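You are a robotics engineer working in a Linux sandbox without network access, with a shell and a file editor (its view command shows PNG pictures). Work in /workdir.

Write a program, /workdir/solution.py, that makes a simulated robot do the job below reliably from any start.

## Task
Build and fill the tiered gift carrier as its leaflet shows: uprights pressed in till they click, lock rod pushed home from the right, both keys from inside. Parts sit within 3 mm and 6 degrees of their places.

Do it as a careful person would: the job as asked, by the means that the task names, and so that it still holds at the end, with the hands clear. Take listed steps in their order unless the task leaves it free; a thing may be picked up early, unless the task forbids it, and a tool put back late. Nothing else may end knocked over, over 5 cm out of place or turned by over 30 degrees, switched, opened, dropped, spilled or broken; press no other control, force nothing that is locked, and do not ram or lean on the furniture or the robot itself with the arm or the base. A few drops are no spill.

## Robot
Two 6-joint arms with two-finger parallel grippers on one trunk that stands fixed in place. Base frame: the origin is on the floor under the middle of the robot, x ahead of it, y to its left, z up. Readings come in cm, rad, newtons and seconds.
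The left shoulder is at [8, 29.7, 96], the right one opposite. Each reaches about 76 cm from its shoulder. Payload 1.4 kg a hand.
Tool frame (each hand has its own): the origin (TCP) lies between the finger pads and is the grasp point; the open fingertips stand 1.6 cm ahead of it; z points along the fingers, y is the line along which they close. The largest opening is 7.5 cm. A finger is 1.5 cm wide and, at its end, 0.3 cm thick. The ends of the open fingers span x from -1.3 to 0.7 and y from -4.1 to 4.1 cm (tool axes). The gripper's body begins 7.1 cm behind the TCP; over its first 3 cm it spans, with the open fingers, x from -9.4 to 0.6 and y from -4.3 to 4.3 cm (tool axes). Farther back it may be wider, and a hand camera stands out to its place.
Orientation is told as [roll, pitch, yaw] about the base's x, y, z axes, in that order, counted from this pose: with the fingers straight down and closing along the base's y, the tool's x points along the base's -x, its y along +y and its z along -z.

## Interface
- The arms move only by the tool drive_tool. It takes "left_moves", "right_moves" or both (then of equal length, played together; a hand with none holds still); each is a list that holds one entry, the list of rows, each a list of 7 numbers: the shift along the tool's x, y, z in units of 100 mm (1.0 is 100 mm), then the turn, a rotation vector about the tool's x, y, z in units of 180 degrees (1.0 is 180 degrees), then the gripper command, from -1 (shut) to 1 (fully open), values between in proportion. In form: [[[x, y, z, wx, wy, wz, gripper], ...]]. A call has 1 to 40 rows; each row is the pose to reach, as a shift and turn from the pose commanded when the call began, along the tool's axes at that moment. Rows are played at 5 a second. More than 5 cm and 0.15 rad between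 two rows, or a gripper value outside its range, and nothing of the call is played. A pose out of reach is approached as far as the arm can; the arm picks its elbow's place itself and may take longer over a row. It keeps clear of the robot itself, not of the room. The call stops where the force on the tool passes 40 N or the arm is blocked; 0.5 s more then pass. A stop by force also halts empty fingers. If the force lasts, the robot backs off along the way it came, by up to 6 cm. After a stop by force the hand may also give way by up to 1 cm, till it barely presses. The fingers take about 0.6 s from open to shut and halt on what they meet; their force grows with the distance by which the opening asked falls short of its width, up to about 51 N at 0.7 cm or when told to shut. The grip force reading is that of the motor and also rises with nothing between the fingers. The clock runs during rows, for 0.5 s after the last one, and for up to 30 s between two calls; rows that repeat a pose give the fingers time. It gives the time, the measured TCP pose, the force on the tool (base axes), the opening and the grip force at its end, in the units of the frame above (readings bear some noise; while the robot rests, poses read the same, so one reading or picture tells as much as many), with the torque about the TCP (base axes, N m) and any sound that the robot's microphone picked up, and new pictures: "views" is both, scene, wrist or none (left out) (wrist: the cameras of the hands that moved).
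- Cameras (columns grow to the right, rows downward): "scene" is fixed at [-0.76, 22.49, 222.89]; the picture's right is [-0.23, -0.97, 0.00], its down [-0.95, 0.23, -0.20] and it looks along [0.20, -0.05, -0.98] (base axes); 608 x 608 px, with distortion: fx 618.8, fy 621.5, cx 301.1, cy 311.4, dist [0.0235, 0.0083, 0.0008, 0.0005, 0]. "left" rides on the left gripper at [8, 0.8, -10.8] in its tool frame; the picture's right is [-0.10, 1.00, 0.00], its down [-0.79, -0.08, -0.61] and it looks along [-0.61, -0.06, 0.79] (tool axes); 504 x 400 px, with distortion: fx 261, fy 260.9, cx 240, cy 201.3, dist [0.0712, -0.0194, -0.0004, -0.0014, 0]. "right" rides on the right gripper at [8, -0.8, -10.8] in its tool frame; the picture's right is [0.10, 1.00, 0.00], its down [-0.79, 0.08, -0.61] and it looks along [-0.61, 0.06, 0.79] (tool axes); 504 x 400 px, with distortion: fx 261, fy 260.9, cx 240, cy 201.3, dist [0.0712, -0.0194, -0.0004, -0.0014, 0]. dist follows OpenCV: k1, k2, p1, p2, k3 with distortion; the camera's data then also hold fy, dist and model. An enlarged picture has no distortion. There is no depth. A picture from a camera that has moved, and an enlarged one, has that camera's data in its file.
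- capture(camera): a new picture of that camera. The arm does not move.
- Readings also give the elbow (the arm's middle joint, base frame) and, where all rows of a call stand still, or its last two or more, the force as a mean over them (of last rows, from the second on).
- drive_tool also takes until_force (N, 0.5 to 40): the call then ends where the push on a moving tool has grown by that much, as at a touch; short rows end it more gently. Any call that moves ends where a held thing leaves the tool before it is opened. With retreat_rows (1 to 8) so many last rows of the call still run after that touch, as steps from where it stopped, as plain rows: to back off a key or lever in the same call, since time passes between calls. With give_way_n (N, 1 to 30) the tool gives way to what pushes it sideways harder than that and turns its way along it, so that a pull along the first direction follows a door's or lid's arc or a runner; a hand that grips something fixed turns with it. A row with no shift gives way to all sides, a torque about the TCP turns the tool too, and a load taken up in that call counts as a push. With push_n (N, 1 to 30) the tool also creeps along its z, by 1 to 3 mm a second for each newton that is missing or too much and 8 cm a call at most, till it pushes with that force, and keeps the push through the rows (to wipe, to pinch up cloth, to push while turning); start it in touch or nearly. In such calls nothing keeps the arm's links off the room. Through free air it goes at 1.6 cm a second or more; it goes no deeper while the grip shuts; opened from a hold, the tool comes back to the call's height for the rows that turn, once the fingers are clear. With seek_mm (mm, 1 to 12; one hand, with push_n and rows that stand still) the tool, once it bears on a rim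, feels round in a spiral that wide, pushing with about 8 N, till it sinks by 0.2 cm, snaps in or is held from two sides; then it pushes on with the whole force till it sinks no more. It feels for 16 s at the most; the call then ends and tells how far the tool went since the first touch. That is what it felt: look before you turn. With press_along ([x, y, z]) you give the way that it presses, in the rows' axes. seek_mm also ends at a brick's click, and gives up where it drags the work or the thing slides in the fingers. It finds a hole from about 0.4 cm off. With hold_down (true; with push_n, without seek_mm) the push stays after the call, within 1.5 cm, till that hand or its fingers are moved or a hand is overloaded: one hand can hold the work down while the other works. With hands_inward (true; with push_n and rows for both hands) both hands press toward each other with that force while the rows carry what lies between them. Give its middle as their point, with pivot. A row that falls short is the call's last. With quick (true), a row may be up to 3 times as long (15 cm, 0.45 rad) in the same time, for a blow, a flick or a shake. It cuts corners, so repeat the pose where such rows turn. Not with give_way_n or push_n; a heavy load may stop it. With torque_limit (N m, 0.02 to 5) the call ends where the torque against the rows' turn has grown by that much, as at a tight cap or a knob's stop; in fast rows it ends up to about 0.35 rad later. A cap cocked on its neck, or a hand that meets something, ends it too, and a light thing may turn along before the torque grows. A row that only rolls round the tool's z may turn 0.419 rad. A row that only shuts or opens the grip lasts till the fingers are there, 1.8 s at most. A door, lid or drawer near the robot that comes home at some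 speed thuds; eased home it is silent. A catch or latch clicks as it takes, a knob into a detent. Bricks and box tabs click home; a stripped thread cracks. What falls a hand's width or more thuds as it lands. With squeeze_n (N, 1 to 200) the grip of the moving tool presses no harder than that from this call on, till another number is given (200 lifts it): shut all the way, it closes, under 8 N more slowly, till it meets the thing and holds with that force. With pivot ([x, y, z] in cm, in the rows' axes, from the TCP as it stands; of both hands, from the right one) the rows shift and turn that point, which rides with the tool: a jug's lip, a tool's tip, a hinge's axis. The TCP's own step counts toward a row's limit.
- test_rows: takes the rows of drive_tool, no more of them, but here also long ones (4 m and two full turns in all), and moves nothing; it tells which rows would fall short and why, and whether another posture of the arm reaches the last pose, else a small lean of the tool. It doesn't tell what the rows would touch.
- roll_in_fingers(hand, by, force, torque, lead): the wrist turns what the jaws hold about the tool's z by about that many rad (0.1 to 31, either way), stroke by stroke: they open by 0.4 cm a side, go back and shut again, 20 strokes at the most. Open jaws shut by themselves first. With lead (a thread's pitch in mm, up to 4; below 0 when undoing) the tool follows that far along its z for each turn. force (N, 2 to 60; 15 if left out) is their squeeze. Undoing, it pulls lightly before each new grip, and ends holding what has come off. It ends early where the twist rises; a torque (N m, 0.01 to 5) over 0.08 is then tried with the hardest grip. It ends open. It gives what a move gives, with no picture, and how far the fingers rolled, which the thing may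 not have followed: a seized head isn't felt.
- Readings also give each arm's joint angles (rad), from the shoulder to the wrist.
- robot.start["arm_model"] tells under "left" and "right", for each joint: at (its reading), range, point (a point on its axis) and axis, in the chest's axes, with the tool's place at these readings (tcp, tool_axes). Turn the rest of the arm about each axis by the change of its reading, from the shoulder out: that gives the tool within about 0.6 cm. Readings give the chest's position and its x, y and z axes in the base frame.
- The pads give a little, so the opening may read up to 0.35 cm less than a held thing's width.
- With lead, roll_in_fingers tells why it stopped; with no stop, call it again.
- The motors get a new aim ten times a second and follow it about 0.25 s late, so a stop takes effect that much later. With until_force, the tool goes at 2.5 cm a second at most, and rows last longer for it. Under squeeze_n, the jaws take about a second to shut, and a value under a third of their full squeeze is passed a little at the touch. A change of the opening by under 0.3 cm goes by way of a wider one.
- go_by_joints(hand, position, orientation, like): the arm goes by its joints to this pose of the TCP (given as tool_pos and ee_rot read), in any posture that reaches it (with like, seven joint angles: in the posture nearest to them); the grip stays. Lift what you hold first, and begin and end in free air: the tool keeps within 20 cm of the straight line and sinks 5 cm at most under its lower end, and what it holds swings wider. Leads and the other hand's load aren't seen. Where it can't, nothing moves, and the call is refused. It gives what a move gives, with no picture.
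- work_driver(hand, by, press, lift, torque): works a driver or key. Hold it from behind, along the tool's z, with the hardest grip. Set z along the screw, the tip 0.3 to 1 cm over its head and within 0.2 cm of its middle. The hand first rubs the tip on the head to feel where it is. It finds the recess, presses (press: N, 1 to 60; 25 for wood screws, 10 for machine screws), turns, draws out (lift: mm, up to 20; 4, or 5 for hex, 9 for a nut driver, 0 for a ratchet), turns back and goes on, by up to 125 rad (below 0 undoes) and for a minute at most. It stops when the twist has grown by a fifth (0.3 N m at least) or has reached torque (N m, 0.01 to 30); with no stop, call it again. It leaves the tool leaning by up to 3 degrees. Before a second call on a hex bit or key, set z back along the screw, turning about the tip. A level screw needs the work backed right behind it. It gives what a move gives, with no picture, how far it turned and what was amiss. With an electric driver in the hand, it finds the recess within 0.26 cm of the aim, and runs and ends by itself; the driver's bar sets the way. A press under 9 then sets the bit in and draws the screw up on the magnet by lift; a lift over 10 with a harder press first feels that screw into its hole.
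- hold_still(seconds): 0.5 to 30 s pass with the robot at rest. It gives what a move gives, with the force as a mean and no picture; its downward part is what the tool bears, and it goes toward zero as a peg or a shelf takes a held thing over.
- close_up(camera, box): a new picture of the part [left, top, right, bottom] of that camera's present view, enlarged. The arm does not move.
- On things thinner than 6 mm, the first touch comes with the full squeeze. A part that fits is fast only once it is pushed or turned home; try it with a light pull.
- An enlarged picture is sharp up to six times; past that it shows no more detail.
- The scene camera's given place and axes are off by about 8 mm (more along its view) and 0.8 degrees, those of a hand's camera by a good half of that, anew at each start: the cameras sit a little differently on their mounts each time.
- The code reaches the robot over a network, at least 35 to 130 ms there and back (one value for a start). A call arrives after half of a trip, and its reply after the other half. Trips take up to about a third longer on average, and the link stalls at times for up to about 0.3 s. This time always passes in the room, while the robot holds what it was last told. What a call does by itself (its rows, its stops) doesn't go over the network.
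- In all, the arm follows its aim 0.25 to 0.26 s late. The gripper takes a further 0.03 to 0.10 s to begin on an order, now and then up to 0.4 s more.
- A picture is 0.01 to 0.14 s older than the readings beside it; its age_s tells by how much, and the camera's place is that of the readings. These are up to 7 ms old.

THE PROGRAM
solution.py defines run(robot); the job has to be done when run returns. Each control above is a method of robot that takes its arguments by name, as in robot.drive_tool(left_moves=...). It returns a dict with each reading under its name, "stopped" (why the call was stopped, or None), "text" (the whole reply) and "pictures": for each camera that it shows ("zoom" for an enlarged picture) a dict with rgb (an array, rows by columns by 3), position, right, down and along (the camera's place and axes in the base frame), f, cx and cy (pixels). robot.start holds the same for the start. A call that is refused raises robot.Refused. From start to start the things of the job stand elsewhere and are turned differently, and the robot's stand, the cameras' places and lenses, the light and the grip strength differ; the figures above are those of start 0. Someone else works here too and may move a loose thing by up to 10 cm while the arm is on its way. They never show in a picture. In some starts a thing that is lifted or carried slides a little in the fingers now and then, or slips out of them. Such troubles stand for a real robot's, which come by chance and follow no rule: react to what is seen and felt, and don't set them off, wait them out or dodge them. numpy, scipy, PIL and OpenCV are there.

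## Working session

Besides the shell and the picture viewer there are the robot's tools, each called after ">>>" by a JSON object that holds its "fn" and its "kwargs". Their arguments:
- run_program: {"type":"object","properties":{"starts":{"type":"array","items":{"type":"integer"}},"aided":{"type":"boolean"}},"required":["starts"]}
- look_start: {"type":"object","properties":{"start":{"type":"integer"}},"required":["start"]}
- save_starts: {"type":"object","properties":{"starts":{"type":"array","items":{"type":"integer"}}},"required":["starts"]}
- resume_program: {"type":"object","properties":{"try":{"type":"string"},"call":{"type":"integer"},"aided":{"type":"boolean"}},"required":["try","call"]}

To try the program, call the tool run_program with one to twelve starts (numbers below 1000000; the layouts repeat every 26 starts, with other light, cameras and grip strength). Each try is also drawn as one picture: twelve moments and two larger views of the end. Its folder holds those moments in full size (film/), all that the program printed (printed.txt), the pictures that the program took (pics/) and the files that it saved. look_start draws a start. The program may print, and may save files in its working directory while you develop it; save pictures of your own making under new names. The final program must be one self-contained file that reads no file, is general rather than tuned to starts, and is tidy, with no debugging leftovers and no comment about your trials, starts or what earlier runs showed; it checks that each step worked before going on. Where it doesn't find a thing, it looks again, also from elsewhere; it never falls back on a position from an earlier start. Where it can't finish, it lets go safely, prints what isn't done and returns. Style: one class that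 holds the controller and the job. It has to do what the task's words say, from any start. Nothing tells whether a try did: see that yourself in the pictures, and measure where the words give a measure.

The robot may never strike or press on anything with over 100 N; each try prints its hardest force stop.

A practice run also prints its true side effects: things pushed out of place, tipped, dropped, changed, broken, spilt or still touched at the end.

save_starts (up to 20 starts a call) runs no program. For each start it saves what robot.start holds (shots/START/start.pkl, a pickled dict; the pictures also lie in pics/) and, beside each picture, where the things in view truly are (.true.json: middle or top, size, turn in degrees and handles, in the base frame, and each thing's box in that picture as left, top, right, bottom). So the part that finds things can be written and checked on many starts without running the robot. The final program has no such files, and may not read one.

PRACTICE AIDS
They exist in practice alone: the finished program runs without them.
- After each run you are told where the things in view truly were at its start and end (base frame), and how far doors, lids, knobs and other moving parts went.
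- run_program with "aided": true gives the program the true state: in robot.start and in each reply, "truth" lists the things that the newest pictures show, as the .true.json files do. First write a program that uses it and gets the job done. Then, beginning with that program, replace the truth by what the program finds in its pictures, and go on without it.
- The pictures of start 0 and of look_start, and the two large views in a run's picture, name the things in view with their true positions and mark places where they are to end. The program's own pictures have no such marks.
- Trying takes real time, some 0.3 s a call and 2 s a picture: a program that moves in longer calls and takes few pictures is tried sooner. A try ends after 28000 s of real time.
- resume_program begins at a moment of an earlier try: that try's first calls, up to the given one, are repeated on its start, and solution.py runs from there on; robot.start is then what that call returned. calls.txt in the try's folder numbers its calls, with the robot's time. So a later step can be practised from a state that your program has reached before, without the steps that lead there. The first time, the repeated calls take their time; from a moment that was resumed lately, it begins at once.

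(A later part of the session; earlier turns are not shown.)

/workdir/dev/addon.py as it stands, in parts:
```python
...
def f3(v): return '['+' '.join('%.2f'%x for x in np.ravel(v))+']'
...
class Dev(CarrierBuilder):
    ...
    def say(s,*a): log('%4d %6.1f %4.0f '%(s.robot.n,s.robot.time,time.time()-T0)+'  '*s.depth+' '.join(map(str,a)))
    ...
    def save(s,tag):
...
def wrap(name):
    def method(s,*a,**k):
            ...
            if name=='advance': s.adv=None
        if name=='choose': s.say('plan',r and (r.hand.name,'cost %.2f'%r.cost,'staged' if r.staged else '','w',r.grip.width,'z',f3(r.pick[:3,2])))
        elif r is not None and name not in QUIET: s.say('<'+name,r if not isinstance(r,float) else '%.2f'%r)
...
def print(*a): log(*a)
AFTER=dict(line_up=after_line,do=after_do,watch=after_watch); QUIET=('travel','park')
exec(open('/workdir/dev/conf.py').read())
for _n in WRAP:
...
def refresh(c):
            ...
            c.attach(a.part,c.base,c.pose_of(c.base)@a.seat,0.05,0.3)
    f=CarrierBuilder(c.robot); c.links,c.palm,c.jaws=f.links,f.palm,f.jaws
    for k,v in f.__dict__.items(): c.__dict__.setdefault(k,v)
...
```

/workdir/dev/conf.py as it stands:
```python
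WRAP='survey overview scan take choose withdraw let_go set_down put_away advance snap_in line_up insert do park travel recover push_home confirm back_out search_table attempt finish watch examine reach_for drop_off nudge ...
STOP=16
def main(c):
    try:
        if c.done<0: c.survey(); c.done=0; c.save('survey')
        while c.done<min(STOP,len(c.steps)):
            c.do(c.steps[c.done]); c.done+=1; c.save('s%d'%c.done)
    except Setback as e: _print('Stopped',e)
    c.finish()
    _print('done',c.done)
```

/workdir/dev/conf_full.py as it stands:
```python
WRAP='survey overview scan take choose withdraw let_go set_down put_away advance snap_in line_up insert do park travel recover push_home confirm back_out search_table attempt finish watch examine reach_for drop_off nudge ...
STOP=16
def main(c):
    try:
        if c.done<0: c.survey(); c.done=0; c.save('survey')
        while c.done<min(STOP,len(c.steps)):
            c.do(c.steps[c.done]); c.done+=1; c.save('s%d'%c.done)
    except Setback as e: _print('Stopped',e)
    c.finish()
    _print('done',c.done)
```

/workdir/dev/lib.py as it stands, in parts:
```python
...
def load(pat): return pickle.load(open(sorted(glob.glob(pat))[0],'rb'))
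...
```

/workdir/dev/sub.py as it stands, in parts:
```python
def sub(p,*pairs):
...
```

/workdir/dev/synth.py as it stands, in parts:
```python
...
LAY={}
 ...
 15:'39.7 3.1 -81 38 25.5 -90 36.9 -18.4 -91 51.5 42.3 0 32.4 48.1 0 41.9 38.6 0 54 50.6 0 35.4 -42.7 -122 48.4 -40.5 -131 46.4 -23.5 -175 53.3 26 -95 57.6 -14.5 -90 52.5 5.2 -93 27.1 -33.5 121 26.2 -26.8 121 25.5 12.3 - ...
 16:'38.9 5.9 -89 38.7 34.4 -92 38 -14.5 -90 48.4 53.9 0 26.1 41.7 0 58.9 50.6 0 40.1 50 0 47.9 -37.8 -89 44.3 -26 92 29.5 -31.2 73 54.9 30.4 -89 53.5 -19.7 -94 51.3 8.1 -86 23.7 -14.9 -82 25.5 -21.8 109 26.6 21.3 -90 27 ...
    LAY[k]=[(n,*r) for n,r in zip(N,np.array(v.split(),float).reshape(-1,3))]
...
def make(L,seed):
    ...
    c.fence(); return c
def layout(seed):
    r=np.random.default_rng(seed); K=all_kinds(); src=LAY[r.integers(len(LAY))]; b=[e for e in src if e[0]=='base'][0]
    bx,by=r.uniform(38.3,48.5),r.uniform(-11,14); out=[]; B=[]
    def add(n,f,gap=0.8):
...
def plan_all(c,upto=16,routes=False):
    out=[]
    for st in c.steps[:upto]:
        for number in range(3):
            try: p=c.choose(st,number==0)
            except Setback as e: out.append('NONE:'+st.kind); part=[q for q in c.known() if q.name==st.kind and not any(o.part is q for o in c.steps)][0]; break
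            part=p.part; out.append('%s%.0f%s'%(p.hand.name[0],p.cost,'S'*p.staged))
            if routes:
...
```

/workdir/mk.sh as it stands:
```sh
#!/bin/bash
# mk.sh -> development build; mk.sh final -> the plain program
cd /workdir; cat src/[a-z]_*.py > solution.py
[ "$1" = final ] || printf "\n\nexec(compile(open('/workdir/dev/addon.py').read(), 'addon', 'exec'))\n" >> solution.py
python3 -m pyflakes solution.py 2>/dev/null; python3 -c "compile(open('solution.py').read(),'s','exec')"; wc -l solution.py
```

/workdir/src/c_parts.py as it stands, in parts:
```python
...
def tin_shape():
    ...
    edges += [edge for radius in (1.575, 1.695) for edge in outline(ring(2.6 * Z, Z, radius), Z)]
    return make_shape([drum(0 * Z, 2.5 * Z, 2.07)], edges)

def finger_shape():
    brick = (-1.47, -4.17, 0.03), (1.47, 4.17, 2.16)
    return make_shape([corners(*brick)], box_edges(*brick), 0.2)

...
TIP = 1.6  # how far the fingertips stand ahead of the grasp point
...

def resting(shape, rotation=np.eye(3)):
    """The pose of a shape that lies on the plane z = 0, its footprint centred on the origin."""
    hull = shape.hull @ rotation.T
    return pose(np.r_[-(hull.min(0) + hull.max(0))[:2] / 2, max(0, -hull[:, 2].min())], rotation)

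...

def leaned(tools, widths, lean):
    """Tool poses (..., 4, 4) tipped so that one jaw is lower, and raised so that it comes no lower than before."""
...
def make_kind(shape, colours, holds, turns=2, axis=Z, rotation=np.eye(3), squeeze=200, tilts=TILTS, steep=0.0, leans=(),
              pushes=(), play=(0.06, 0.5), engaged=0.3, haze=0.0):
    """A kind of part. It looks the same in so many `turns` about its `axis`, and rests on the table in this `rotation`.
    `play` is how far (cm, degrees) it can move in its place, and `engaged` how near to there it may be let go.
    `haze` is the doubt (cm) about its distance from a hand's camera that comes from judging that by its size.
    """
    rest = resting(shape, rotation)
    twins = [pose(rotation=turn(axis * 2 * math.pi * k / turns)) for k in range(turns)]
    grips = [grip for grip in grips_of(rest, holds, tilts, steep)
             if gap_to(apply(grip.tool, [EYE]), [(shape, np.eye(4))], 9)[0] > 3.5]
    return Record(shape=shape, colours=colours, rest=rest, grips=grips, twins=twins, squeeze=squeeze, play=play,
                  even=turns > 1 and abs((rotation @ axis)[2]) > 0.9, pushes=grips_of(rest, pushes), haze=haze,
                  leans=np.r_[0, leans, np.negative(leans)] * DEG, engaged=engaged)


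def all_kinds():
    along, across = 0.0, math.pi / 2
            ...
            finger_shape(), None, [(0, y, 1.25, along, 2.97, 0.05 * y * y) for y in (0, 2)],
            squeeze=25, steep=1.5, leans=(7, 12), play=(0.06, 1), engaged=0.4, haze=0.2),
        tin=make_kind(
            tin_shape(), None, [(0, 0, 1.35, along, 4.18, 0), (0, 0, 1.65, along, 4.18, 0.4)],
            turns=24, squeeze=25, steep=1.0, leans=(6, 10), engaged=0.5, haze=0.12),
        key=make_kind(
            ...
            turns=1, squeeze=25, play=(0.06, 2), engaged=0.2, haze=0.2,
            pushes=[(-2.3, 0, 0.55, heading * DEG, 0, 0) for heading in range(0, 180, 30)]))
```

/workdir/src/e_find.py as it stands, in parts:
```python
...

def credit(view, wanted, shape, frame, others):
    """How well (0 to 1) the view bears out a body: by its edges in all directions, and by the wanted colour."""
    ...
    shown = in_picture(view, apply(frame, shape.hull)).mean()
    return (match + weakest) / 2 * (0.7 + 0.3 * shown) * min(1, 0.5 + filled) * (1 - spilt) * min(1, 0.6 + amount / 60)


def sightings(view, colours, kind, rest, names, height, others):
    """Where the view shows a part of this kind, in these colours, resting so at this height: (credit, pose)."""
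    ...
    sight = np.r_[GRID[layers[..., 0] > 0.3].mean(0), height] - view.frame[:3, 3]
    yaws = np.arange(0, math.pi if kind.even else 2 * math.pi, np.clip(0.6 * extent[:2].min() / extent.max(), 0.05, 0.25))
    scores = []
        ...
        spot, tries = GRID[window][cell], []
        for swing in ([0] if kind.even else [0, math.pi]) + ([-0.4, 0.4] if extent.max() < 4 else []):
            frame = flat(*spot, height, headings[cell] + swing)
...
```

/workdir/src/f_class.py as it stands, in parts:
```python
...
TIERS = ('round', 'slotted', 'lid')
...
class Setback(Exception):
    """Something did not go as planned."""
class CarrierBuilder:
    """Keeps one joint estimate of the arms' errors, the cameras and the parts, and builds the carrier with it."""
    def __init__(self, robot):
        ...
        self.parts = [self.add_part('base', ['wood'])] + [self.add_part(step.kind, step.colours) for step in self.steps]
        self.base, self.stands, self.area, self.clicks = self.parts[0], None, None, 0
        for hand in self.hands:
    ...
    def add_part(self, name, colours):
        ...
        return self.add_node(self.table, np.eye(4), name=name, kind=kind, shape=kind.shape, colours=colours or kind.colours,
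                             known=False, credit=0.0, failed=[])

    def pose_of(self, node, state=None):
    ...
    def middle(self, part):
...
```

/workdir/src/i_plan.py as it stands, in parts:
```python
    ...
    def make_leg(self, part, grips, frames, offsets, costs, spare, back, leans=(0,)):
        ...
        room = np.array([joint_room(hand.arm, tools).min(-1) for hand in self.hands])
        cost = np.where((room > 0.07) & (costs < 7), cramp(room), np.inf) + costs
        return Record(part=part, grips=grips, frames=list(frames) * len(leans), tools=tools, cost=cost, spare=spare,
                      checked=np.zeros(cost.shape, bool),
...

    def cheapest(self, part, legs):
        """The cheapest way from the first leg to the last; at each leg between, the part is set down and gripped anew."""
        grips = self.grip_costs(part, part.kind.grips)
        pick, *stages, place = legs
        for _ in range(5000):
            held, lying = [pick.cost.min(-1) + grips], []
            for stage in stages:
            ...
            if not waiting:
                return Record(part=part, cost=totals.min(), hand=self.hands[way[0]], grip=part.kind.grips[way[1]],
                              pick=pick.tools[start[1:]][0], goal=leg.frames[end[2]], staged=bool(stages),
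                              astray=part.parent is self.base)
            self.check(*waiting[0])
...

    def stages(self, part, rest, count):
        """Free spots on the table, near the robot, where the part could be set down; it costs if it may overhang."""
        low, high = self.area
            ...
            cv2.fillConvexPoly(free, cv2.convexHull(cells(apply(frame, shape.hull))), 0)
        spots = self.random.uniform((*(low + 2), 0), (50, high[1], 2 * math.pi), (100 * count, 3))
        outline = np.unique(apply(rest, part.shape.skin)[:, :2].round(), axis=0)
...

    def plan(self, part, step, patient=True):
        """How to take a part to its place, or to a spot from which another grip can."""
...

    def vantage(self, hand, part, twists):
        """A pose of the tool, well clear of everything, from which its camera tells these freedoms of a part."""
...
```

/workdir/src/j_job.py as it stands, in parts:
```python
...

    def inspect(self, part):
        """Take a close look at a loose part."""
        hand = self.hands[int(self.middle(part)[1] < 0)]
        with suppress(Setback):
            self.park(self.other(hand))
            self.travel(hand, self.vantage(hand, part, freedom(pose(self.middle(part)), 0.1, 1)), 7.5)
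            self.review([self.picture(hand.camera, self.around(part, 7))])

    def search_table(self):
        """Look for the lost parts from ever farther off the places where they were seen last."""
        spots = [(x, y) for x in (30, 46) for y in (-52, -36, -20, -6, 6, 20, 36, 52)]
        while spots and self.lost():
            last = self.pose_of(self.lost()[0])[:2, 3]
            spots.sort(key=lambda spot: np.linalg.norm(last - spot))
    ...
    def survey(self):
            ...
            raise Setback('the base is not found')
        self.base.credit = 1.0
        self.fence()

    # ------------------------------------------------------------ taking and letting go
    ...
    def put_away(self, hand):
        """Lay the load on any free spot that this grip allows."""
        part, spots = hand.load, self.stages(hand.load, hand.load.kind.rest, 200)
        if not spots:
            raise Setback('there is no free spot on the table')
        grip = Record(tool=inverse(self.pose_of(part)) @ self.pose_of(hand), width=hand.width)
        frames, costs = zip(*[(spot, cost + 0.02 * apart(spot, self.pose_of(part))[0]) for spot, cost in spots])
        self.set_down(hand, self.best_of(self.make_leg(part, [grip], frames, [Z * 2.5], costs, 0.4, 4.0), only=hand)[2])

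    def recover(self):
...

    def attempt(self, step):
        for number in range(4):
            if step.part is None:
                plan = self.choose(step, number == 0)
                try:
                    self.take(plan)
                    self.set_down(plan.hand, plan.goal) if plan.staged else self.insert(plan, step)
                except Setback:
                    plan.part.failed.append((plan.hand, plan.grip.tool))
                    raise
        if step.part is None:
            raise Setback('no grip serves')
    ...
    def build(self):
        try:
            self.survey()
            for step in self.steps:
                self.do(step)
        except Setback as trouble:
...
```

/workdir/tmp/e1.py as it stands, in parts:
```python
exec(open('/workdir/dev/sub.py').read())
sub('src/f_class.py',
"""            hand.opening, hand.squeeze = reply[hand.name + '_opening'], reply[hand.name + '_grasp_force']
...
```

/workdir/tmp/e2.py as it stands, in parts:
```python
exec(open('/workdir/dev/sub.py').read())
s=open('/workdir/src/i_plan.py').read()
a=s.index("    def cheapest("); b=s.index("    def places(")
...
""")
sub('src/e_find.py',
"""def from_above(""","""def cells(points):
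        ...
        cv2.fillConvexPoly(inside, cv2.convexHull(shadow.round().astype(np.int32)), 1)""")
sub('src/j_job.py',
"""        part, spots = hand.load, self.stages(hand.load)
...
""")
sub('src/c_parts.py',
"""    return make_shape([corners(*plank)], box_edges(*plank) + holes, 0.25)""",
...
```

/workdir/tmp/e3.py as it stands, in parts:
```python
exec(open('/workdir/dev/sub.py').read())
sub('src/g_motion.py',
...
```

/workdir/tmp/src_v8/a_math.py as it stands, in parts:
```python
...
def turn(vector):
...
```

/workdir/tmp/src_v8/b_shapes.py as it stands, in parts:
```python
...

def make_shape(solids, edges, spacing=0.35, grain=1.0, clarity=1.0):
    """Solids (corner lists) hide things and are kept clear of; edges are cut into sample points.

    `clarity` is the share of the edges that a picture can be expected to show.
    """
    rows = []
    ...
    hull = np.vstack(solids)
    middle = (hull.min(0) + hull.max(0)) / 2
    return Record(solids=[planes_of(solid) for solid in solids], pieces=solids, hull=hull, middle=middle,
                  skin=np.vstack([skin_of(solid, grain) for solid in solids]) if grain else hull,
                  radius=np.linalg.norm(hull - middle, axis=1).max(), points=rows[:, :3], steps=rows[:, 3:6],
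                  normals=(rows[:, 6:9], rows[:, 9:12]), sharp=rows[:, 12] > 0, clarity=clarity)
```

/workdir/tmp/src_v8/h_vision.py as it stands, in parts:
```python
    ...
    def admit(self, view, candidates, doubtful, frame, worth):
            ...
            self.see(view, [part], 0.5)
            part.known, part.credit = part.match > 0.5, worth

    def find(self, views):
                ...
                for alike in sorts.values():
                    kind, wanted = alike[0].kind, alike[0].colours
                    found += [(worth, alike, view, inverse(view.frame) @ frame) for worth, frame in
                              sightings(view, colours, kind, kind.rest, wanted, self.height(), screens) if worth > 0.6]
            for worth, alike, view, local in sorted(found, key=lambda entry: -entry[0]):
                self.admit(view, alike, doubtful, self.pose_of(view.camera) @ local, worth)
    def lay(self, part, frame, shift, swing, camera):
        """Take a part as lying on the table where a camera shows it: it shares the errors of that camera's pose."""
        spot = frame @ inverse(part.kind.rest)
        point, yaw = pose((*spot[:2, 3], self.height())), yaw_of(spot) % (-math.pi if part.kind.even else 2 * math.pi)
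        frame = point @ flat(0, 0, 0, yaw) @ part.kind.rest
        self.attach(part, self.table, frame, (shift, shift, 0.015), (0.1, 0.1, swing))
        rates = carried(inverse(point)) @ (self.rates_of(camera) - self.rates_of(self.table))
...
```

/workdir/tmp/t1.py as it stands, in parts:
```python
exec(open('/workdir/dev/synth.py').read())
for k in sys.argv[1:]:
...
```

View /workdir/tmp/a.jpg

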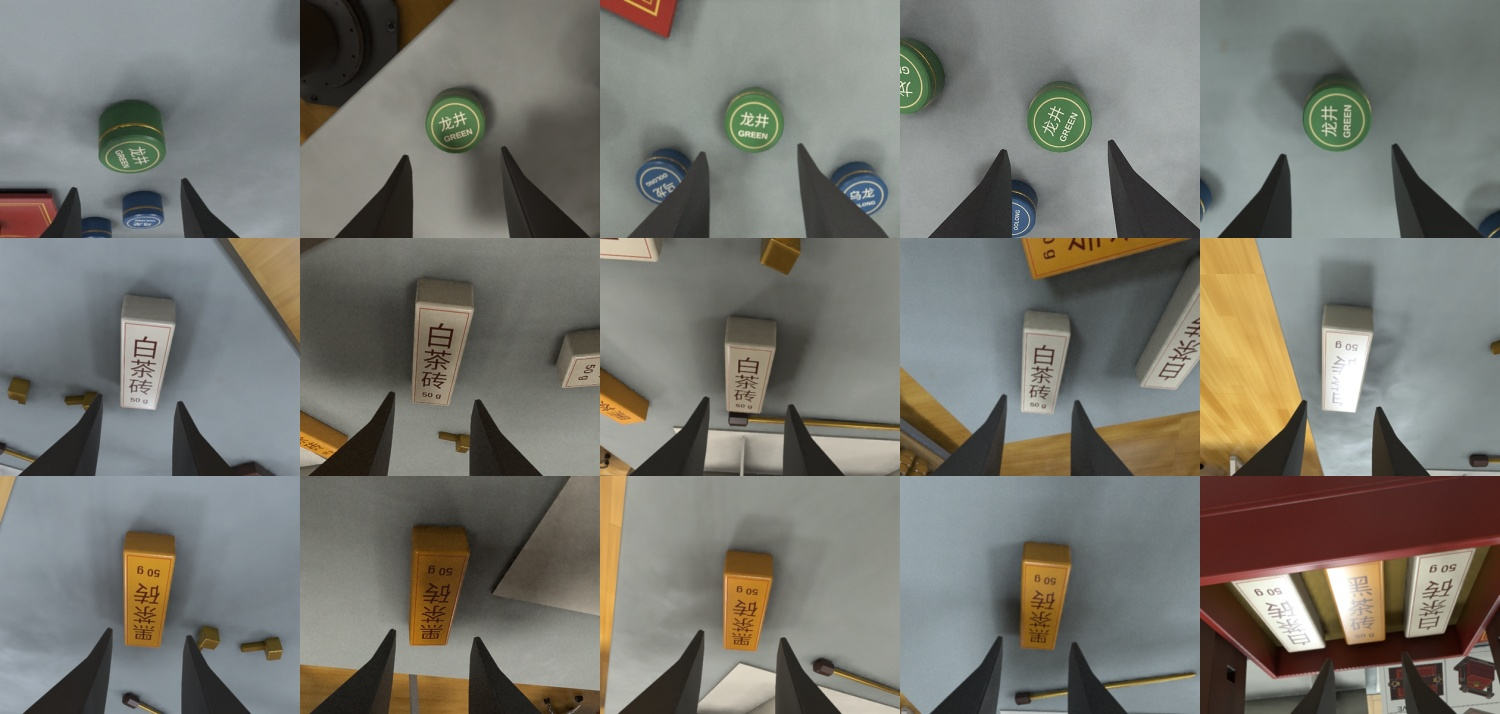

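View /workdir/tmp/b.jpg

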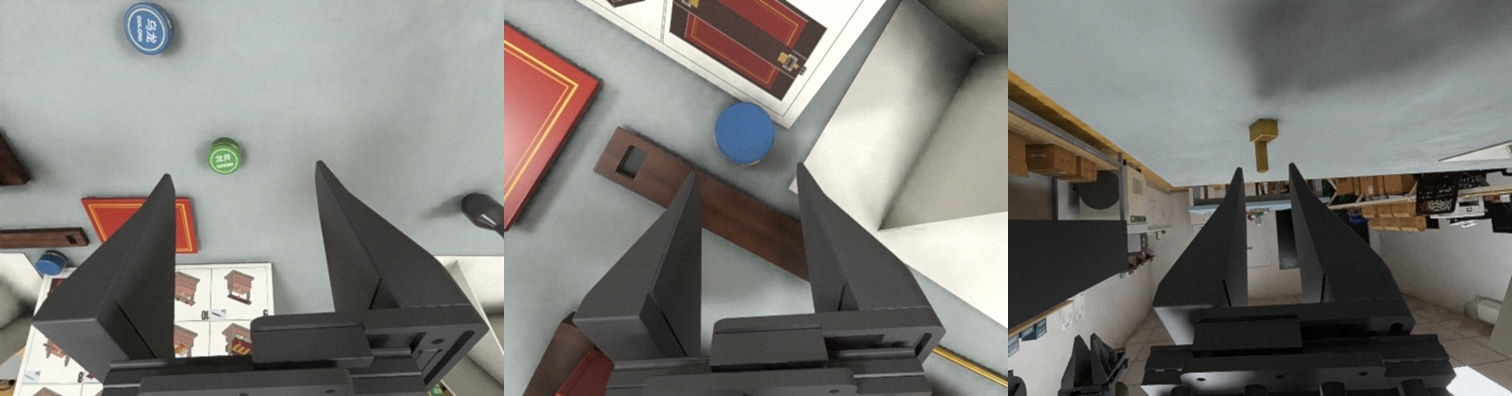

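```bash
cd /workdir && cp -r src tmp/src_v9 && cat > tmp/e4.py <<'E'
exec(open('/workdir/dev/sub.py').read())
sub('src/b_shapes.py',
"def make_shape(solids, edges, spacing=0.35, grain=1.0, clarity=1.0):","def make_shape(solids, edges, spacing=0.35, grain=1.0, clarity=1.0, label=None):",
"""    `clarity` is the share of the edges that a picture can be expected to show.
""","""    `clarity` is the share of the edges that a picture can be expected to show; `label` is a corner of the print on its top.
""",
"""    middle = (hull.min(0) + hull.max(0)) / 2
""","""    middle = (hull.min(0) + hull.max(0)) / 2
    if label:
        label = np.array(list(product(np.linspace(-1, 1, 12), np.linspace(-1, 1, 24), [1]))) * label
""",
"sharp=rows[:, 12] > 0, clarity=clarity)","sharp=rows[:, 12] > 0, clarity=clarity, label=label)")
sub('src/c_parts.py',
"make_shape([drum(0 * Z, 2.5 * Z, 2.07)], edges)","make_shape([drum(0 * Z, 2.5 * Z, 2.07)], edges, label=(1.0, 1.0, 2.6))",
"make_shape([corners(*brick)], box_edges(*brick), 0.2)","make_shape([corners(*brick)], box_edges(*brick), 0.2, label=(0.85, 3.2, 2.2))",
'''def resting(shape, rotation=np.eye(3)):
    """The pose of a shape that lies on the plane z = 0, its footprint centred on the origin."""
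    hull = shape.hull @ rotation.T
''','''def resting(points, rotation):
    """The pose of a body that lies on the plane z = 0, its footprint centred on the origin."""
    hull = points @ rotation.T
''',
'''def leaned(''','''def flips_of(shape, holds):
    """Tool poses from all around the jaws' axis, for holds (point, axis, width); the tips stay within the part's bounds."""
    grips, faces = [], np.vstack([np.eye(3), -np.eye(3)])
    for (point, axis, width), side, quarter, angle in product(holds, (1, -1), range(4), (0, 15, 30, 39, 45, 51, 60, 75)):
        ahead = turn(axis * (90 * quarter + angle) * DEG) @ np.roll(axis, 1)
        axes = np.array([np.cross(side * axis, ahead), side * axis, ahead]).T
        room = ((shape.hull - point) @ faces.T).max(0) - 0.15 - 0.65 * np.abs(faces @ axes[:, 0])
        depth = (room / np.maximum(faces @ ahead, 1e-3))[faces @ ahead > 0.3].min(initial=0.5)
        grips.append(Record(tool=pose(point + (depth - TIP) * ahead, axes), width=width, cost=0.0))
    return grips


def leaned(''',
"pushes=(), play=(0.06, 0.5), engaged=0.3, haze=0.0):","pushes=(), play=(0.06, 0.5), engaged=0.3, haze=0.0, upsets=(), flips=()):",
"""by its size.
    \"\"\"
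    rest = resting(shape, rotation)
""","""by its size.
    After a fall it may rest in one of the `upsets` (quarter turns); the `flips` are the holds that turn it back.
    \"\"\"
    rest = resting(shape.hull, rotation)
    rests = [rest] + [resting(shape.points, turn(quarters * math.pi / 2)) for quarters in upsets]
""",
"leans=np.r_[0, leans, np.negative(leans)] * DEG, engaged=engaged)","leans=np.r_[0, leans, np.negative(leans)] * DEG, engaged=engaged, rests=rests, flips=flips_of(shape, flips))",
"play=(0.06, 1), engaged=0.4, haze=0.2),","""play=(0.06, 1), engaged=0.4, haze=0.2,
            upsets=(X, Y, 2 * Y), flips=[((0, 2.9, 1.1), X, 2.97), ((0, 2.9, 1.1), Z, 2.15)]),""",
"engaged=0.5, haze=0.12),","""engaged=0.5, haze=0.12,
            upsets=(X, 2 * X), flips=[((0, 0, 1.3), X, 4.18)]),""",
"for heading in range(0, 180, 30)]))","""for heading in range(0, 180, 30)],
            upsets=(X, -X, -Y, 2 * X), flips=[((-0.58, 0, 0.8), Y, 1.4), ((-0.58, 0, 0.8), Z, 1.6)]))""")
sub('src/e_find.py',
'''def credit(view''','''def print_shown(view, shape, frame, others):
    """Above 0 if the view shows print where a body has its label, below 0 if it shows that face plain."""
    eye, points = view.frame[:3, 3], apply(frame, shape.label)
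    points = points[in_picture(view, points) & ~hidden(eye, points, others)]
    columns, rows = project(view, points)[0].round().astype(int).T
    slopes = np.hypot(*[slope[rows, columns] for slope in view.slopes]).max(1, initial=0)
    facing = np.clip(3 * frame[:3, 2] @ unit(eye - frame[:3, 3]) - 0.6, 0, 1)
    return facing * (np.clip(slopes / 0.03 - 0.5, 0, 1) - 0.2).sum() / len(shape.label)


def credit(view''',
"""    return (match + weakest) / 2 * (0.7 + 0.3 * shown) * min(1, 0.5 + filled) * (1 - spilt) * min(1, 0.6 + amount / 60)
""","""    side_up = 1 if shape.label is None else min(1, 0.9 + print_shown(view, shape, frame, others))
    return (match + weakest) / 2 * (0.7 + 0.3 * shown) * min(1, 0.5 + filled) * (1 - spilt) * min(1, 0.6 + amount / 60) * side_up
""",
"""    yaws = np.arange(0, math.pi if kind.even else 2 * math.pi,""","""    even = kind.even and rest is kind.rest
    yaws = np.arange(0, math.pi if even else 2 * math.pi,""",
"([0] if kind.even else","([0] if even else")
sub('src/f_class.py',"known=False, credit=0.0, failed=[])","known=False, credit=0.0, failed=[], tumbled=False)",
"self.base, self.stands, self.area, self.clicks = self.parts[0], None, None, 0","self.base, self.stands, self.area, self.surveyed, self.clicks = self.parts[0], None, None, False, 0")
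sub('src/h_vision.py',
"""            part.known, part.credit = part.match > 0.5, worth
""","""            part.known, part.credit, part.tumbled = part.match > 0.5, worth, self.surveyed and len(part.kind.rests) > 1
""",
"""                    kind, wanted = alike[0].kind, alike[0].colours
                    found += [(worth, alike, view, inverse(view.frame) @ frame) for worth, frame in
                              sightings(view, colours, kind, kind.rest, wanted, self.height(), screens) if worth > 0.6]
""","""                    kind, wanted, fallen = alike[0].kind, alike[0].colours, self.surveyed and not all(part.known for part in alike)
                    for rest in kind.rests if fallen else [kind.rest]:
                        found += [(worth, alike, view, inverse(view.frame) @ frame) for worth, frame in
                                  sightings(view, colours, kind, rest, wanted, self.height(), screens) if worth > 0.6]
""",
"""        spot = frame @ inverse(part.kind.rest)
        point, yaw = pose((*spot[:2, 3], self.height())), yaw_of(spot) % (-math.pi if part.kind.even else 2 * math.pi)
        frame = point @ flat(0, 0, 0, yaw) @ part.kind.rest
""","""        rest = rest_of(part.kind, frame)
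        spot = frame @ inverse(rest)
        point, yaw = pose((*spot[:2, 3], self.height())), yaw_of(spot) % (-math.pi if part is self.base else 2 * math.pi)
        frame = point @ flat(0, 0, 0, yaw) @ rest
""")
sub('src/c_parts.py','''def all_kinds():''','''def rest_of(kind, frame):
    return max(kind.rests, key=lambda rest: rest[2, :3] @ frame[2, :3])


def all_kinds():''')
s=open('/workdir/src/i_plan.py').read()
a=s.index("    def plan("); b=s.index("    def vantage(")
s=s[:a]+'''    def pick_leg(self, part, grips):
        self.stands.least = skins(self.bodies([part]))[:, 0].max() + 1
        frames = [self.pose_of(part) @ twin for twin in part.kind.twins[:None if part.kind.even else 1]]
        return self.make_leg(part, grips, frames, [Z * 2.5], 0.0, 0.5, 5.0, part.kind.leans)

    def stage_leg(self, part, grips, rests, farthest=50):
        spots = [spot for rest in rests for spot in self.stages(part, rest, farthest, 200 // min(len(rests), 2))]
        if not spots:
            raise Setback('there is no free spot on the table')
        frames, costs = zip(*spots)
        return self.make_leg(part, grips, frames, [Z * 2.5], np.add(costs, 1.5), 0.5, 5.0)

    def righting(self, part):
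        """How to begin turning a fallen part the right way up."""
        flips, (rest, *upsets) = part.kind.flips, part.kind.rests
        pick, stage, goal = self.pick_leg(part, flips), self.stage_leg(part, flips, upsets), self.stage_leg(part, flips, [rest])
        plans = (self.cheapest([pick, *[stage] * hops, goal]) for hops in range(4))
        return next((plan for plan in plans if plan), None)

    def plan(self, part, step, patient=True):
        """How to take a part in along a path to its place, or to a spot from which another grip can."""
        base, grips = self.site(step), part.kind.grips
        if rest_of(part.kind, self.pose_of(part)) is not part.kind.rest:
            return self.righting(part)
        frames, costs = zip(*self.places(part, step))
        path = [offset + (step.place[:3, 3] - frames[0][:3, 3]) * (1, 1, 0) for offset in step.path]
        offsets = [base[:3, :3] @ offset for offset in path]
        offsets += [offsets[0] * share for share in (0.25, 0.5, 0.75) if np.linalg.norm(offsets[0]) > 8]
        pick = self.pick_leg(part, grips)
        place = self.make_leg(part, grips, [base @ frame for frame in frames], offsets, np.array(costs), 0.3, 0.0)
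        best = self.cheapest([pick, place])
        if best:
            best.path = [shifted(inverse(base) @ best.goal, offset) for offset in path + [0 * Z]]
        if best is None or best.cost > 6 and patient:
            with suppress(Setback):
                stage = self.stage_leg(part, grips, [part.kind.rest])
                for hops in (1, 2, 3):
                    if hops == 1 or best is None or best.cost > 6 * hops:
                        plan = self.cheapest([pick, *[stage] * hops, place])
                        best = plan if best is None or plan and plan.cost < best.cost else best
        return best

    def foresight(self, part):
        """How to move a part that the carrier, once it stands, would put out of reach; None if there is no need or no way."""
        carrier = [(self.kinds[step.kind].shape, self.pose_of(self.base) @ step.place)
                   for step in self.steps if step.kind in ('upright', *TIERS)]
        now, later = (self.pick_leg(part, part.kind.grips) for _ in range(2))
        later.obstacles = carrier + [self.trunk]
        if (plan := self.cheapest([later, later])) and plan.cost < 14:
            return None
        stage = self.stage_leg(part, part.kind.grips, [part.kind.rest], self.middle(part)[0] - 2)
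        stage.obstacles = carrier + stage.obstacles
        return self.cheapest([now, stage])

'''+s[b:]
open('/workdir/src/i_plan.py','w').write(s)
sub('src/i_plan.py',
"def cheapest(self, part, legs):","def cheapest(self, legs):",
"""        grips = self.grip_costs(part, part.kind.grips)
        pick, *stages, place = legs
""","""        pick, *stages, place = legs
        part, grips = pick.part, self.grip_costs(pick.part, pick.grips)
""",
"grip=part.kind.grips[way[1]],","grip=pick.grips[way[1]],",
"""goal=leg.frames[end[2]], staged=bool(stages),
                              astray""","goal=leg.frames[end[2]], path=None, astray",
"def stages(self, part, rest, count):","def stages(self, part, rest, farthest, count):",
"(50, high[1], 2 * math.pi)","(farthest, high[1], 2 * math.pi)",
'''Free spots on the table, near the robot, where''','''Free spots on the table where''',
"""        cost = np.where((room > 0.07) & (costs < 7), cramp(room), np.inf) + costs
""","""        level, outline = tools[:, :, 0, 2], np.vstack([shape.hull for shape in (*self.jaws, self.palm)])
        lowest = (level[..., :3] @ outline.T).min(-1) + level[..., 3] - widths / 2 * np.abs(level[..., 1]) - self.height()
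        cost = np.where((room > 0.07) & (costs < 7) & (lowest > -0.3), cramp(room), np.inf) + costs
""")
sub('src/j_job.py',
'''    def inspect(self, part):
        """Take a close look at a loose part."""
        hand = self.hands[int(self.middle(part)[1] < 0)]
        with suppress(Setback):
            self.park(self.other(hand))
            self.travel(hand, self.vantage(hand, part, freedom(pose(self.middle(part)), 0.1, 1)), 7.5)
            self.review([self.picture(hand.camera, self.around(part, 7))])
''','''    def inspect(self, part):
        """Take a close look at a loose part. One that may have tumbled is found anew, whichever way up it lies."""
        hand = self.hands[int(self.middle(part)[1] < 0)]
        try:
            self.park(self.other(hand))
            self.travel(hand, self.vantage(hand, part, freedom(pose(self.middle(part)), 0.1, 1)), 7.5)
            view = self.picture(hand.camera, self.around(part, 7 - 3 * part.tumbled))
        except Setback:
            view = self.picture(self.scene, self.around(part, 12))
        part.known = not part.tumbled
        self.review([view])
        part.tumbled = False
''',
"""        self.base.credit = 1.0
        self.fence()
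""","""        self.base.credit, self.surveyed = 1.0, True
        self.fence()
""",
"""        part, spots = hand.load, self.stages(hand.load, hand.load.kind.rest, 200)
        if not spots:
            raise Setback('there is no free spot on the table')
        grip = Record(tool=inverse(self.pose_of(part)) @ self.pose_of(hand), width=hand.width)
        frames, costs = zip(*[(spot, cost + 0.02 * apart(spot, self.pose_of(part))[0]) for spot, cost in spots])
        self.set_down(hand, self.best_of(self.make_leg(part, [grip], frames, [Z * 2.5], costs, 0.4, 4.0), only=hand)[2])
""","""        part, frame = hand.load, self.pose_of(hand.load)
        leg = self.stage_leg(part, [Record(tool=inverse(frame) @ self.pose_of(hand), width=hand.width)], part.kind.rests)
        leg.cost += [0.02 * apart(spot, frame)[0] + 4 * (rest_of(part.kind, spot) is not part.kind.rest) for spot in leg.frames]
        self.set_down(hand, self.best_of(leg, only=hand)[2])
""",
"""    def attempt(self, step):
        for number in range(4):
            if step.part is None:
                plan = self.choose(step, number == 0)
                try:
                    self.take(plan)
                    self.set_down(plan.hand, plan.goal) if plan.staged else self.insert(plan, step)
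                except Setback:
                    plan.part.failed.append((plan.hand, plan.grip.tool))
                    raise
""","""    def carry_out(self, plan, step=None):
        part = plan.part
        upset = rest_of(part.kind, self.pose_of(part)) is not part.kind.rest
        try:
            self.take(plan)
            self.insert(plan, step) if plan.path else self.set_down(plan.hand, plan.goal)
        except Setback:
            part.failed.append((plan.hand, plan.grip.tool))
            raise
        part.tumbled = upset and rest_of(part.kind, plan.goal) is part.kind.rest

    def bring_forward(self):
        \"\"\"Parts behind the carrier that would get out of reach are first laid where a hand can take them later.\"\"\"
        for part in self.known():
            for _ in range(3 * (self.middle(part)[0] > self.middle(self.base)[0] + 8)):
                try:
                    if part.known and (plan := self.foresight(part)):
                        self.carry_out(plan)
                    break
                except Setback as trouble:
                    print(f'bringing the {part.name} forward: {trouble}')
                    with suppress(Setback):
                        self.recover()

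    def attempt(self, step):
        for number in range(8):
            if step.part is None:
                for part in self.known():
                    if part.tumbled:
                        self.inspect(part)
                self.carry_out(self.choose(step, number == 0), step)
""",
"""            self.survey()
            for step""","""            self.survey()
            self.bring_forward()
            for step""")
sub('dev/addon.py',"'staged' if r.staged else ''","'' if r.path else 'staged'",
"if name=='choose':","if name in('choose','foresight'):")
s=open('/workdir/dev/synth.py').read().replace("p.staged","(not p.path)")
s=s.replace("""    out=[]
    for st in c.steps[:upto]:""","""    out=[]
    for part in c.known() if upto>13 else []:
        if c.middle(part)[0]>c.middle(c.base)[0]+8:
            try: p=c.foresight(part)
            except Setback: out.append('NOSPOT'); continue
            if p: out.append('F:%s%.0f/%.1f'%(part.name,p.cost,p.grip.width)); c.attach(part,c.table,p.goal,0.02,0.1)
    for st in c.steps[:upto]:""").replace("r.uniform(38.3,48.5)","r.uniform(*XR)").replace("def layout(seed):","XR=eval(os.environ.get('XR','38.3,56'))\ndef layout(seed):")
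s=s.replace("""}.items():""",""",
 17:'48.9 -2.8 -91 48.5 20.6 -96 51 -24.6 -91 47.8 34.7 0 66.5 32.4 0 59.6 37.3 0 39.1 44 0 38.6 -36.4 128 48.8 -48.4 -54 61.8 -47.4 -120 63 20.5 -90 64.6 -29.7 -99 64.7 -1.5 -83 49.6 -41 23 46.7 -36.6 -37 34.8 6.7 -92 35.5 -14.5 -90',
 18:'55 8.5 -87 53.5 31 -87 54.8 -14.5 116 42.8 32.4 0 41.5 40.5 0 41.6 50.3 0 70.5 54 0 49.1 -29.4 -108 44.5 -38.6 -45 60.2 -37.1 172 68.4 31.4 -93 68.5 -13.3 -88 68.1 10.2 -81 40.8 -19.8 87 40.2 -28.9 -64 42 16.7 -91 42 -4 -90'}.items():""")
open('/workdir/dev/synth.py','w').write(s)
for f in ('dev/conf.py','dev/conf_full.py'):
    s=open('/workdir/'+f).read().replace("c.survey(); c.done=0; c.save('survey')","c.survey(); c.done=0; c.save('survey')\n        if c.done==0: c.bring_forward()").replace("nudge inspect","nudge inspect foresight")
    open('/workdir/'+f,'w').write(s)
sub('dev/addon.py',"    f=CarrierBuilder(c.robot); c.links","    c.__dict__.setdefault('surveyed',True)\n    for p in c.parts: p.__dict__.setdefault('tumbled',False)\n    f=CarrierBuilder(c.robot); c.links")
E
python3 tmp/e4.py && ./mk.sh && export OMP_NUM_THREADS=1 && sed -i 's/,0),2)/,0),16)/' tmp/t1.py && python3 tmp/t1.py 18 17 6 13
```

```text
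2174 solution.py
18 F:rod9/0.6 F:bar4/1.3 l1 r1 l5 l1 l1 l1 l4 l1 r4 r3 r6S l1 l0 r1 l2 l3 r4 13s
17 r1 r1 l1 l1 l1 l1 l1 r0 r2 r3 r1 l0 r4 l7 r2 r4 11sTraceback (most recent call last):
  File "<string>", line 52, in plan_all
  File "class", line 763, in choose
Setback: it is not found

During handling of the above exception, another exception occurred:

Traceback (most recent call last):
  File "/workdir/tmp/t1.py", line 3, in <module>
    t=time.time(); print(k,plan_all(make(LAY[int(k)],0),16),'%.0fs'%(time.time()-t),flush=True)
                           ~~~~~~~~^^^^^^^^^^^^^^^^^^^^^^^^
  File "<string>", line 53, in plan_all
IndexError: list index out of range
```

```bash
cd /workdir && cat > tmp/e5.py <<'E'
exec(open('/workdir/dev/sub.py').read())
sub('src/i_plan.py',
"""        if (plan := self.cheapest([later, later])) and plan.cost < 14:
            return None
""","""        easy, hard = self.cheapest([now, now]), self.cheapest([later, later])
        if easy is None or hard and hard.cost < easy.cost + 10:
            return None
""")
E
python3 tmp/e5.py; cat > dev/conf_drop.py <<'E'
exec(open('/workdir/dev/conf_full.py').read())
def rest_no(c,p): return [k for k,r in enumerate(p.kind.rests) if r is rest_of(p.kind,c.pose_of(p))][0]
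def drop(c,part,height,angles):
    g=part.kind.grips; leg=c.stage_leg(part,g,[part.kind.rest]); others=c.bodies(p for p in c.parts if p is not part)
    leg.cost+=[max(0,9-min(gap_to(F[None,:3,3],others,9)[0],(F[:2,3]-c.area[0]).min()+2)) for F in leg.frames]
    plan=c.cheapest([c.pick_leg(part,g),leg]); c.take(plan); h=plan.hand; r=c.random
    for _ in range(600):
        F=pose(plan.goal[:3,3]+height*Z,turn(Z*r.uniform(0,7))@turn(angles[r.integers(len(angles))]*DEG)@part.kind.rest[:3,:3]); T=c.tool_for(h,F)
        if joint_room(h.arm,T)>0.1 and c.path_gaps(h,[joint_angles(h.arm,T)],c.obstacles(h))[0]>1.2:
            with suppress(Setback): c.travel(h,T); break
    else: c.say('NO TILT'); c.travel(h,c.tool_for(h,shifted(plan.goal,height*Z)))
    c.set_jaws(h,7.5); c.attach(part,c.table,c.pose_of(part),1,5); part.known=False; h.load=None
def right(c,name):
    for k in range(9):
        try:
            if c.lost(): c.recover()
            for p in c.known():
                if p.tumbled:
                    c.say('FOUND',p.name,rest_no(c,p),'%.2f'%p.credit,f3(c.middle(p))); c.inspect(p); c.say('SEEN',p.name,p.known,rest_no(c,p),'%.2f'%p.credit,f3(c.middle(p)))
            up=[p for p in c.known() if rest_no(c,p)]
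            if not up and not c.lost(): break
            if up:
                t=time.time(); plan=c.righting(up[0]); c.say('RIGHTING',rest_no(c,up[0]),plan and (plan.hand.name,'%.1f'%plan.cost,plan.grip.width,f3(plan.pick[:3,2]),[k for k,r in enumerate(up[0].kind.rests) if r is rest_of(up[0].kind,plan.goal)]),'%.0fs'%(time.time()-t))
                if not plan: break
                c.carry_out(plan)
        except Setback as e:
            print('trouble: %s'%e)
            with suppress(Setback): c.recover()
    c.say('END',name,[(p.name,rest_no(c,p)) for p in c.parts if p.name==name])
PLAN=[('key',5,[80*Y,-80*Y]),('tin',7,[80*X,-80*X]),('finger',6,[65*Y,-65*Y]),('key',5,[70*X,-70*X]),('tin',9,[110*X,-110*X]),('finger',9,[100*Y,-100*Y]),('key',9,[110*Y,-110*Y,100*X,-100*X])]
def main(c):
    if c.done<0: c.survey(); c.done=0; c.save('survey')
    while c.done<len(PLAN):
        name,height,angles=PLAN[c.done]; parts=[p for p in c.known() if p.name==name and not rest_no(c,p)]
        try: drop(c,sorted(parts,key=lambda p:c.middle(p)[0])[c.done//3%len(parts)],height,angles)
        except Exception as e: print('drop failed: %r'%e); c.recover()
        right(c,name); c.done+=1; c.save('d%d'%c.done)
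    c.finish()
E
cp dev/conf_drop.py dev/conf.py; ./mk.sh; export OMP_NUM_THREADS=1; cat > tmp/t3.py <<'E'
exec(open('/workdir/dev/synth.py').read())
for lay in (0,14,18):
  for name in ('key','tin','finger'):
    out=[]
    for k in range(1,len(all_kinds()[name].rests)):
        c=make([e for e in LAY[lay]],1); p=[p for p in c.known() if p.name==name][0]; F=c.pose_of(p)
        c.attach(p,c.table,flat(*F[:2,3],74,k*1.3+lay)@p.kind.rests[k],0.02,0.1); t=time.time(); seq=[k]
        for _ in range(5):
            plan=c.righting(p)
            if not plan: seq.append(None); break
            c.attach(p,c.table,plan.goal,0.02,0.1); n=[i for i,r in enumerate(p.kind.rests) if r is rest_of(p.kind,plan.goal)][0]; seq.append('%d(%.0f)'%(n,plan.cost))
            if n==0: break
        out.append(' '.join(map(str,seq))+' %.0fs'%(time.time()-t))
    print(lay,name,' | '.join(out),flush=True)
E
timeout 550 python3 tmp/t3.py
```

```text
2175 solution.py
0 key 1 None 1s | 2 None 1s | 3 None 1s | 4 None 1s
0 tin 1 1(5) 0(2) 1s | 2 1(12) 0(8) 1s
0 finger 1 1(5) 0(2) 1s | 2 1(5) 0(2) 1s | 3 1(5) 0(2) 1s
14 key 1 None 1s | 2 None 1s | 3 None 1s | 4 None 0s
14 tin 1 0(8) 0s | 2 1(10) 0(6) 1s
14 finger 1 0(2) 0s | 2 1(6) 0(2) 1s | 3 1(5) 0(2) 1s
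18 key 1 None 0s | 2 None 0s | 3 None 0s | 4 None 0s
18 tin 1 1(6) 0(2) 1s | 2 1(9) 1(5) 0(2) 2s
18 finger 1 1(5) 0(2) 1s | 2 1(5) 0(2) 1s | 3 1(6) 0(2) 1s
```

```bash
cd /workdir; export OMP_NUM_THREADS=1; cat > tmp/t4.py <<'E'
exec(open('/workdir/tmp/bar.py').read().split("if __name__")[0])
c=make([e for e in LAY[14] if e[0] in('base','key','tin')],1); p=[p for p in c.known() if p.name=='key'][0]; G=p.kind.flips
for k in (0,3,1):
    leg=c.stage_leg(p,G,[p.kind.rests[k]]); print('rest',k)
    for g in range(len(G)):
        T=leg.tools[g,0,0]; tilt=math.degrees(math.asin(T[2,0]))
        if abs(T[2,1])<0.1 and T[2,2]<0 and 33<abs(tilt)<56 and g%64<32:
            I=np.argwhere(np.isfinite(leg.cost[:,g])); R=[why(c,leg,(h,g,f)) for h,f in I[:25]]
            print(g,'%.0f'%tilt,'tip %.2f'%(apply(T,TIP*Z)[2]-74),len(I),np.max(R,0).round(2) if R else '')
E
python3 tmp/t4.py
```

```text
rest 0
11 -51 tip 0.66 83 [ 2.5   0.81  1.09  1.6  14.17  0.53  0.5 ]
12 -45 tip 0.61 94 [ 2.5   0.81  2.64  1.6  15.25  0.63  0.6 ]
13 -39 tip 0.56 107 [ 2.5   0.8   4.15  1.6  15.85  0.7   0.71]
19 39 tip 0.89 90 [ 2.5   0.81 -0.39  1.6  10.94  0.62  0.58]
20 45 tip 0.83 0 
21 51 tip 0.78 0 
rest 3
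19 -51 tip 0.66 89 [ 2.5   0.81  1.09  1.6  14.24  0.63  0.64]
20 -45 tip 0.61 104 [ 2.5   0.8   2.64  1.6  15.21  0.74  0.76]
21 -39 tip 0.56 119 [ 2.5   0.81  4.15  1.6  16.12  0.83  0.83]
27 39 tip 0.56 0 
28 45 tip 0.61 0 
29 51 tip 0.66 0 
75 -51 tip 0.66 100 [ 2.5   0.8   1.09  1.6  14.22  0.52  0.53]
76 -45 tip 0.61 109 [ 2.5   0.81  2.64  1.6  15.24  0.61  0.62]
77 -39 tip 0.56 111 [ 2.5   0.81  4.15  1.6  15.96  0.65  0.67]
83 39 tip 0.56 0 
84 45 tip 0.61 0 
85 51 tip 0.66 0 
rest 1
83 -51 tip 0.68 110 [ 2.5   0.81  1.12  1.6  14.22  0.46  0.47]
84 -45 tip 0.73 115 [ 2.5   0.81  2.76  1.6  15.35  0.57  0.58]
85 -39 tip 0.79 118 [ 2.5   0.8   4.38  1.6  16.19  0.69  0.7 ]
91 39 tip 0.56 0 
92 45 tip 0.61 0 
93 51 tip 0.66 0 
```

```bash
cd /workdir && cat > tmp/e6.py <<'E'
exec(open('/workdir/dev/sub.py').read())
sub('src/i_plan.py',
"""        spots = [spot for rest in rests for spot in self.stages(part, rest, farthest, 200 // min(len(rests), 2))]
        if not spots:
            raise Setback('there is no free spot on the table')
        frames, costs = zip(*spots)
        return self.make_leg(part, grips, frames, [Z * 2.5], np.add(costs, 1.5), 0.5, 5.0)
""","""        spots = [spot for rest in rests for spot in self.stages(part, rest, farthest, max(200 // len(rests), 50))]
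        if not spots:
            raise Setback('there is no free spot on the table')
        costs = [1.5 + cost + 100 * (1 - rest_of(part.kind, frame)[2, :3] @ frame[2, :3]) for frame, cost in spots]
        return self.make_leg(part, grips, [frame for frame, _ in spots], [Z * 2.5], costs, 0.5, 5.0)
""",
'''        """How to begin turning a fallen part the right way up."""
        flips, (rest, *upsets) = part.kind.flips, part.kind.rests
        pick, stage, goal = self.pick_leg(part, flips), self.stage_leg(part, flips, upsets), self.stage_leg(part, flips, [rest])
''','''        """How to begin turning a fallen part the right way up; it may be let go a little short of a quarter turn."""
        flips, tips = part.kind.flips, [turn(12 * DEG * axis) for axis in (0 * X, X, -X, Y, -Y)]
        rests = [resting(part.shape.points, tip @ rest[:3, :3]) for rest in part.kind.rests for tip in tips]
        pick, stage, goal = self.pick_leg(part, flips), self.stage_leg(part, flips, rests[5:]), self.stage_leg(part, flips, rests[:5])
''')
E
python3 tmp/e6.py; ./mk.sh; export OMP_NUM_THREADS=1; timeout 550 python3 tmp/t3.py
```

```text
2176 solution.py
0 key 1 3(14) 0(4) 2s | 2 2(17) 3(10) 0(2) 4s | 3 3(7) 0(4) 2s | 4 4(15) 3(7) 0(4) 3s
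0 tin 1 1(5) 0(2) 1s | 2 1(12) 0(4) 1s
0 finger 1 1(5) 0(2) 2s | 2 1(5) 0(2) 1s | 3 1(5) 0(2) 1s
14 key 1 1(15) 3(8) 0(4) 3s | 2 2(15) 3(12) 0(4) 3s | 3 3(7) 0(4) 1s | 4 None 1s
14 tin 1 0(4) 0s | 2 1(8) 0(4) 1s
14 finger 1 0(2) 1s | 2 1(6) 0(2) 1s | 3 1(5) 0(2) 1s
18 key 1 1(15) 3(12) 0(4) 3s | 2 3(12) 0(4) 2s | 3 3(7) 0(4) 2s | 4 3(15) 3(7) 0(4) 3s
18 tin 1 1(7) 0(4) 1s | 2 1(15) 0(4) 1s
18 finger 1 0(10) 1s | 2 1(6) 0(3) 1s | 3 1(6) 0(2) 1s
```

```bash
cd /workdir && export OMP_NUM_THREADS=1; cat > tmp/t5.py <<'E'
exec(open('/workdir/tmp/bar.py').read().split("if __name__")[0])
c=make(LAY[14],1); p=[p for p in c.known() if p.name=='key'][0]; F=c.pose_of(p); G=p.kind.flips
c.attach(p,c.table,flat(*F[:2,3],74,4*1.3+14)@p.kind.rests[4],0.02,0.1)
leg=c.pick_leg(p,G)
for i in np.argwhere(np.isfinite(leg.cost)): print(i,leg.tools[i[1],i[2],0][:3,2].round(2),why(c,leg,tuple(i)).round(2))
E
python3 tmp/t5.py
```

```text
[ 1 32  0] [ 0. -0. -1.] [-0.81  0.81  3.73  1.6  17.23  0.56  0.55]
[ 1 33  0] [ 0.24  0.09 -0.97] [-5.07  0.8   4.6   1.6  17.02  0.29  0.28]
[ 1 61  0] [-0.59 -0.22 -0.78] [-1.32  0.81 -0.39 -0.04  6.12  0.23  0.23]
[ 1 62  0] [-0.47 -0.17 -0.87] [-1.01  0.8   1.53  1.6   9.37  0.39  0.39]
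[ 1 63  0] [-0.24 -0.09 -0.97] [-0.14  0.8   2.63  1.6  13.47  0.7   0.69]
```

```bash
cd /workdir && cat >> dev/conf_drop.py <<'E'
if os.getcwd().endswith('start47'): exec(open('/workdir/dev/conf_full.py').read())
E
cp dev/conf_drop.py dev/conf.py; ./mk.sh
```

```text
2176 solution.py
```

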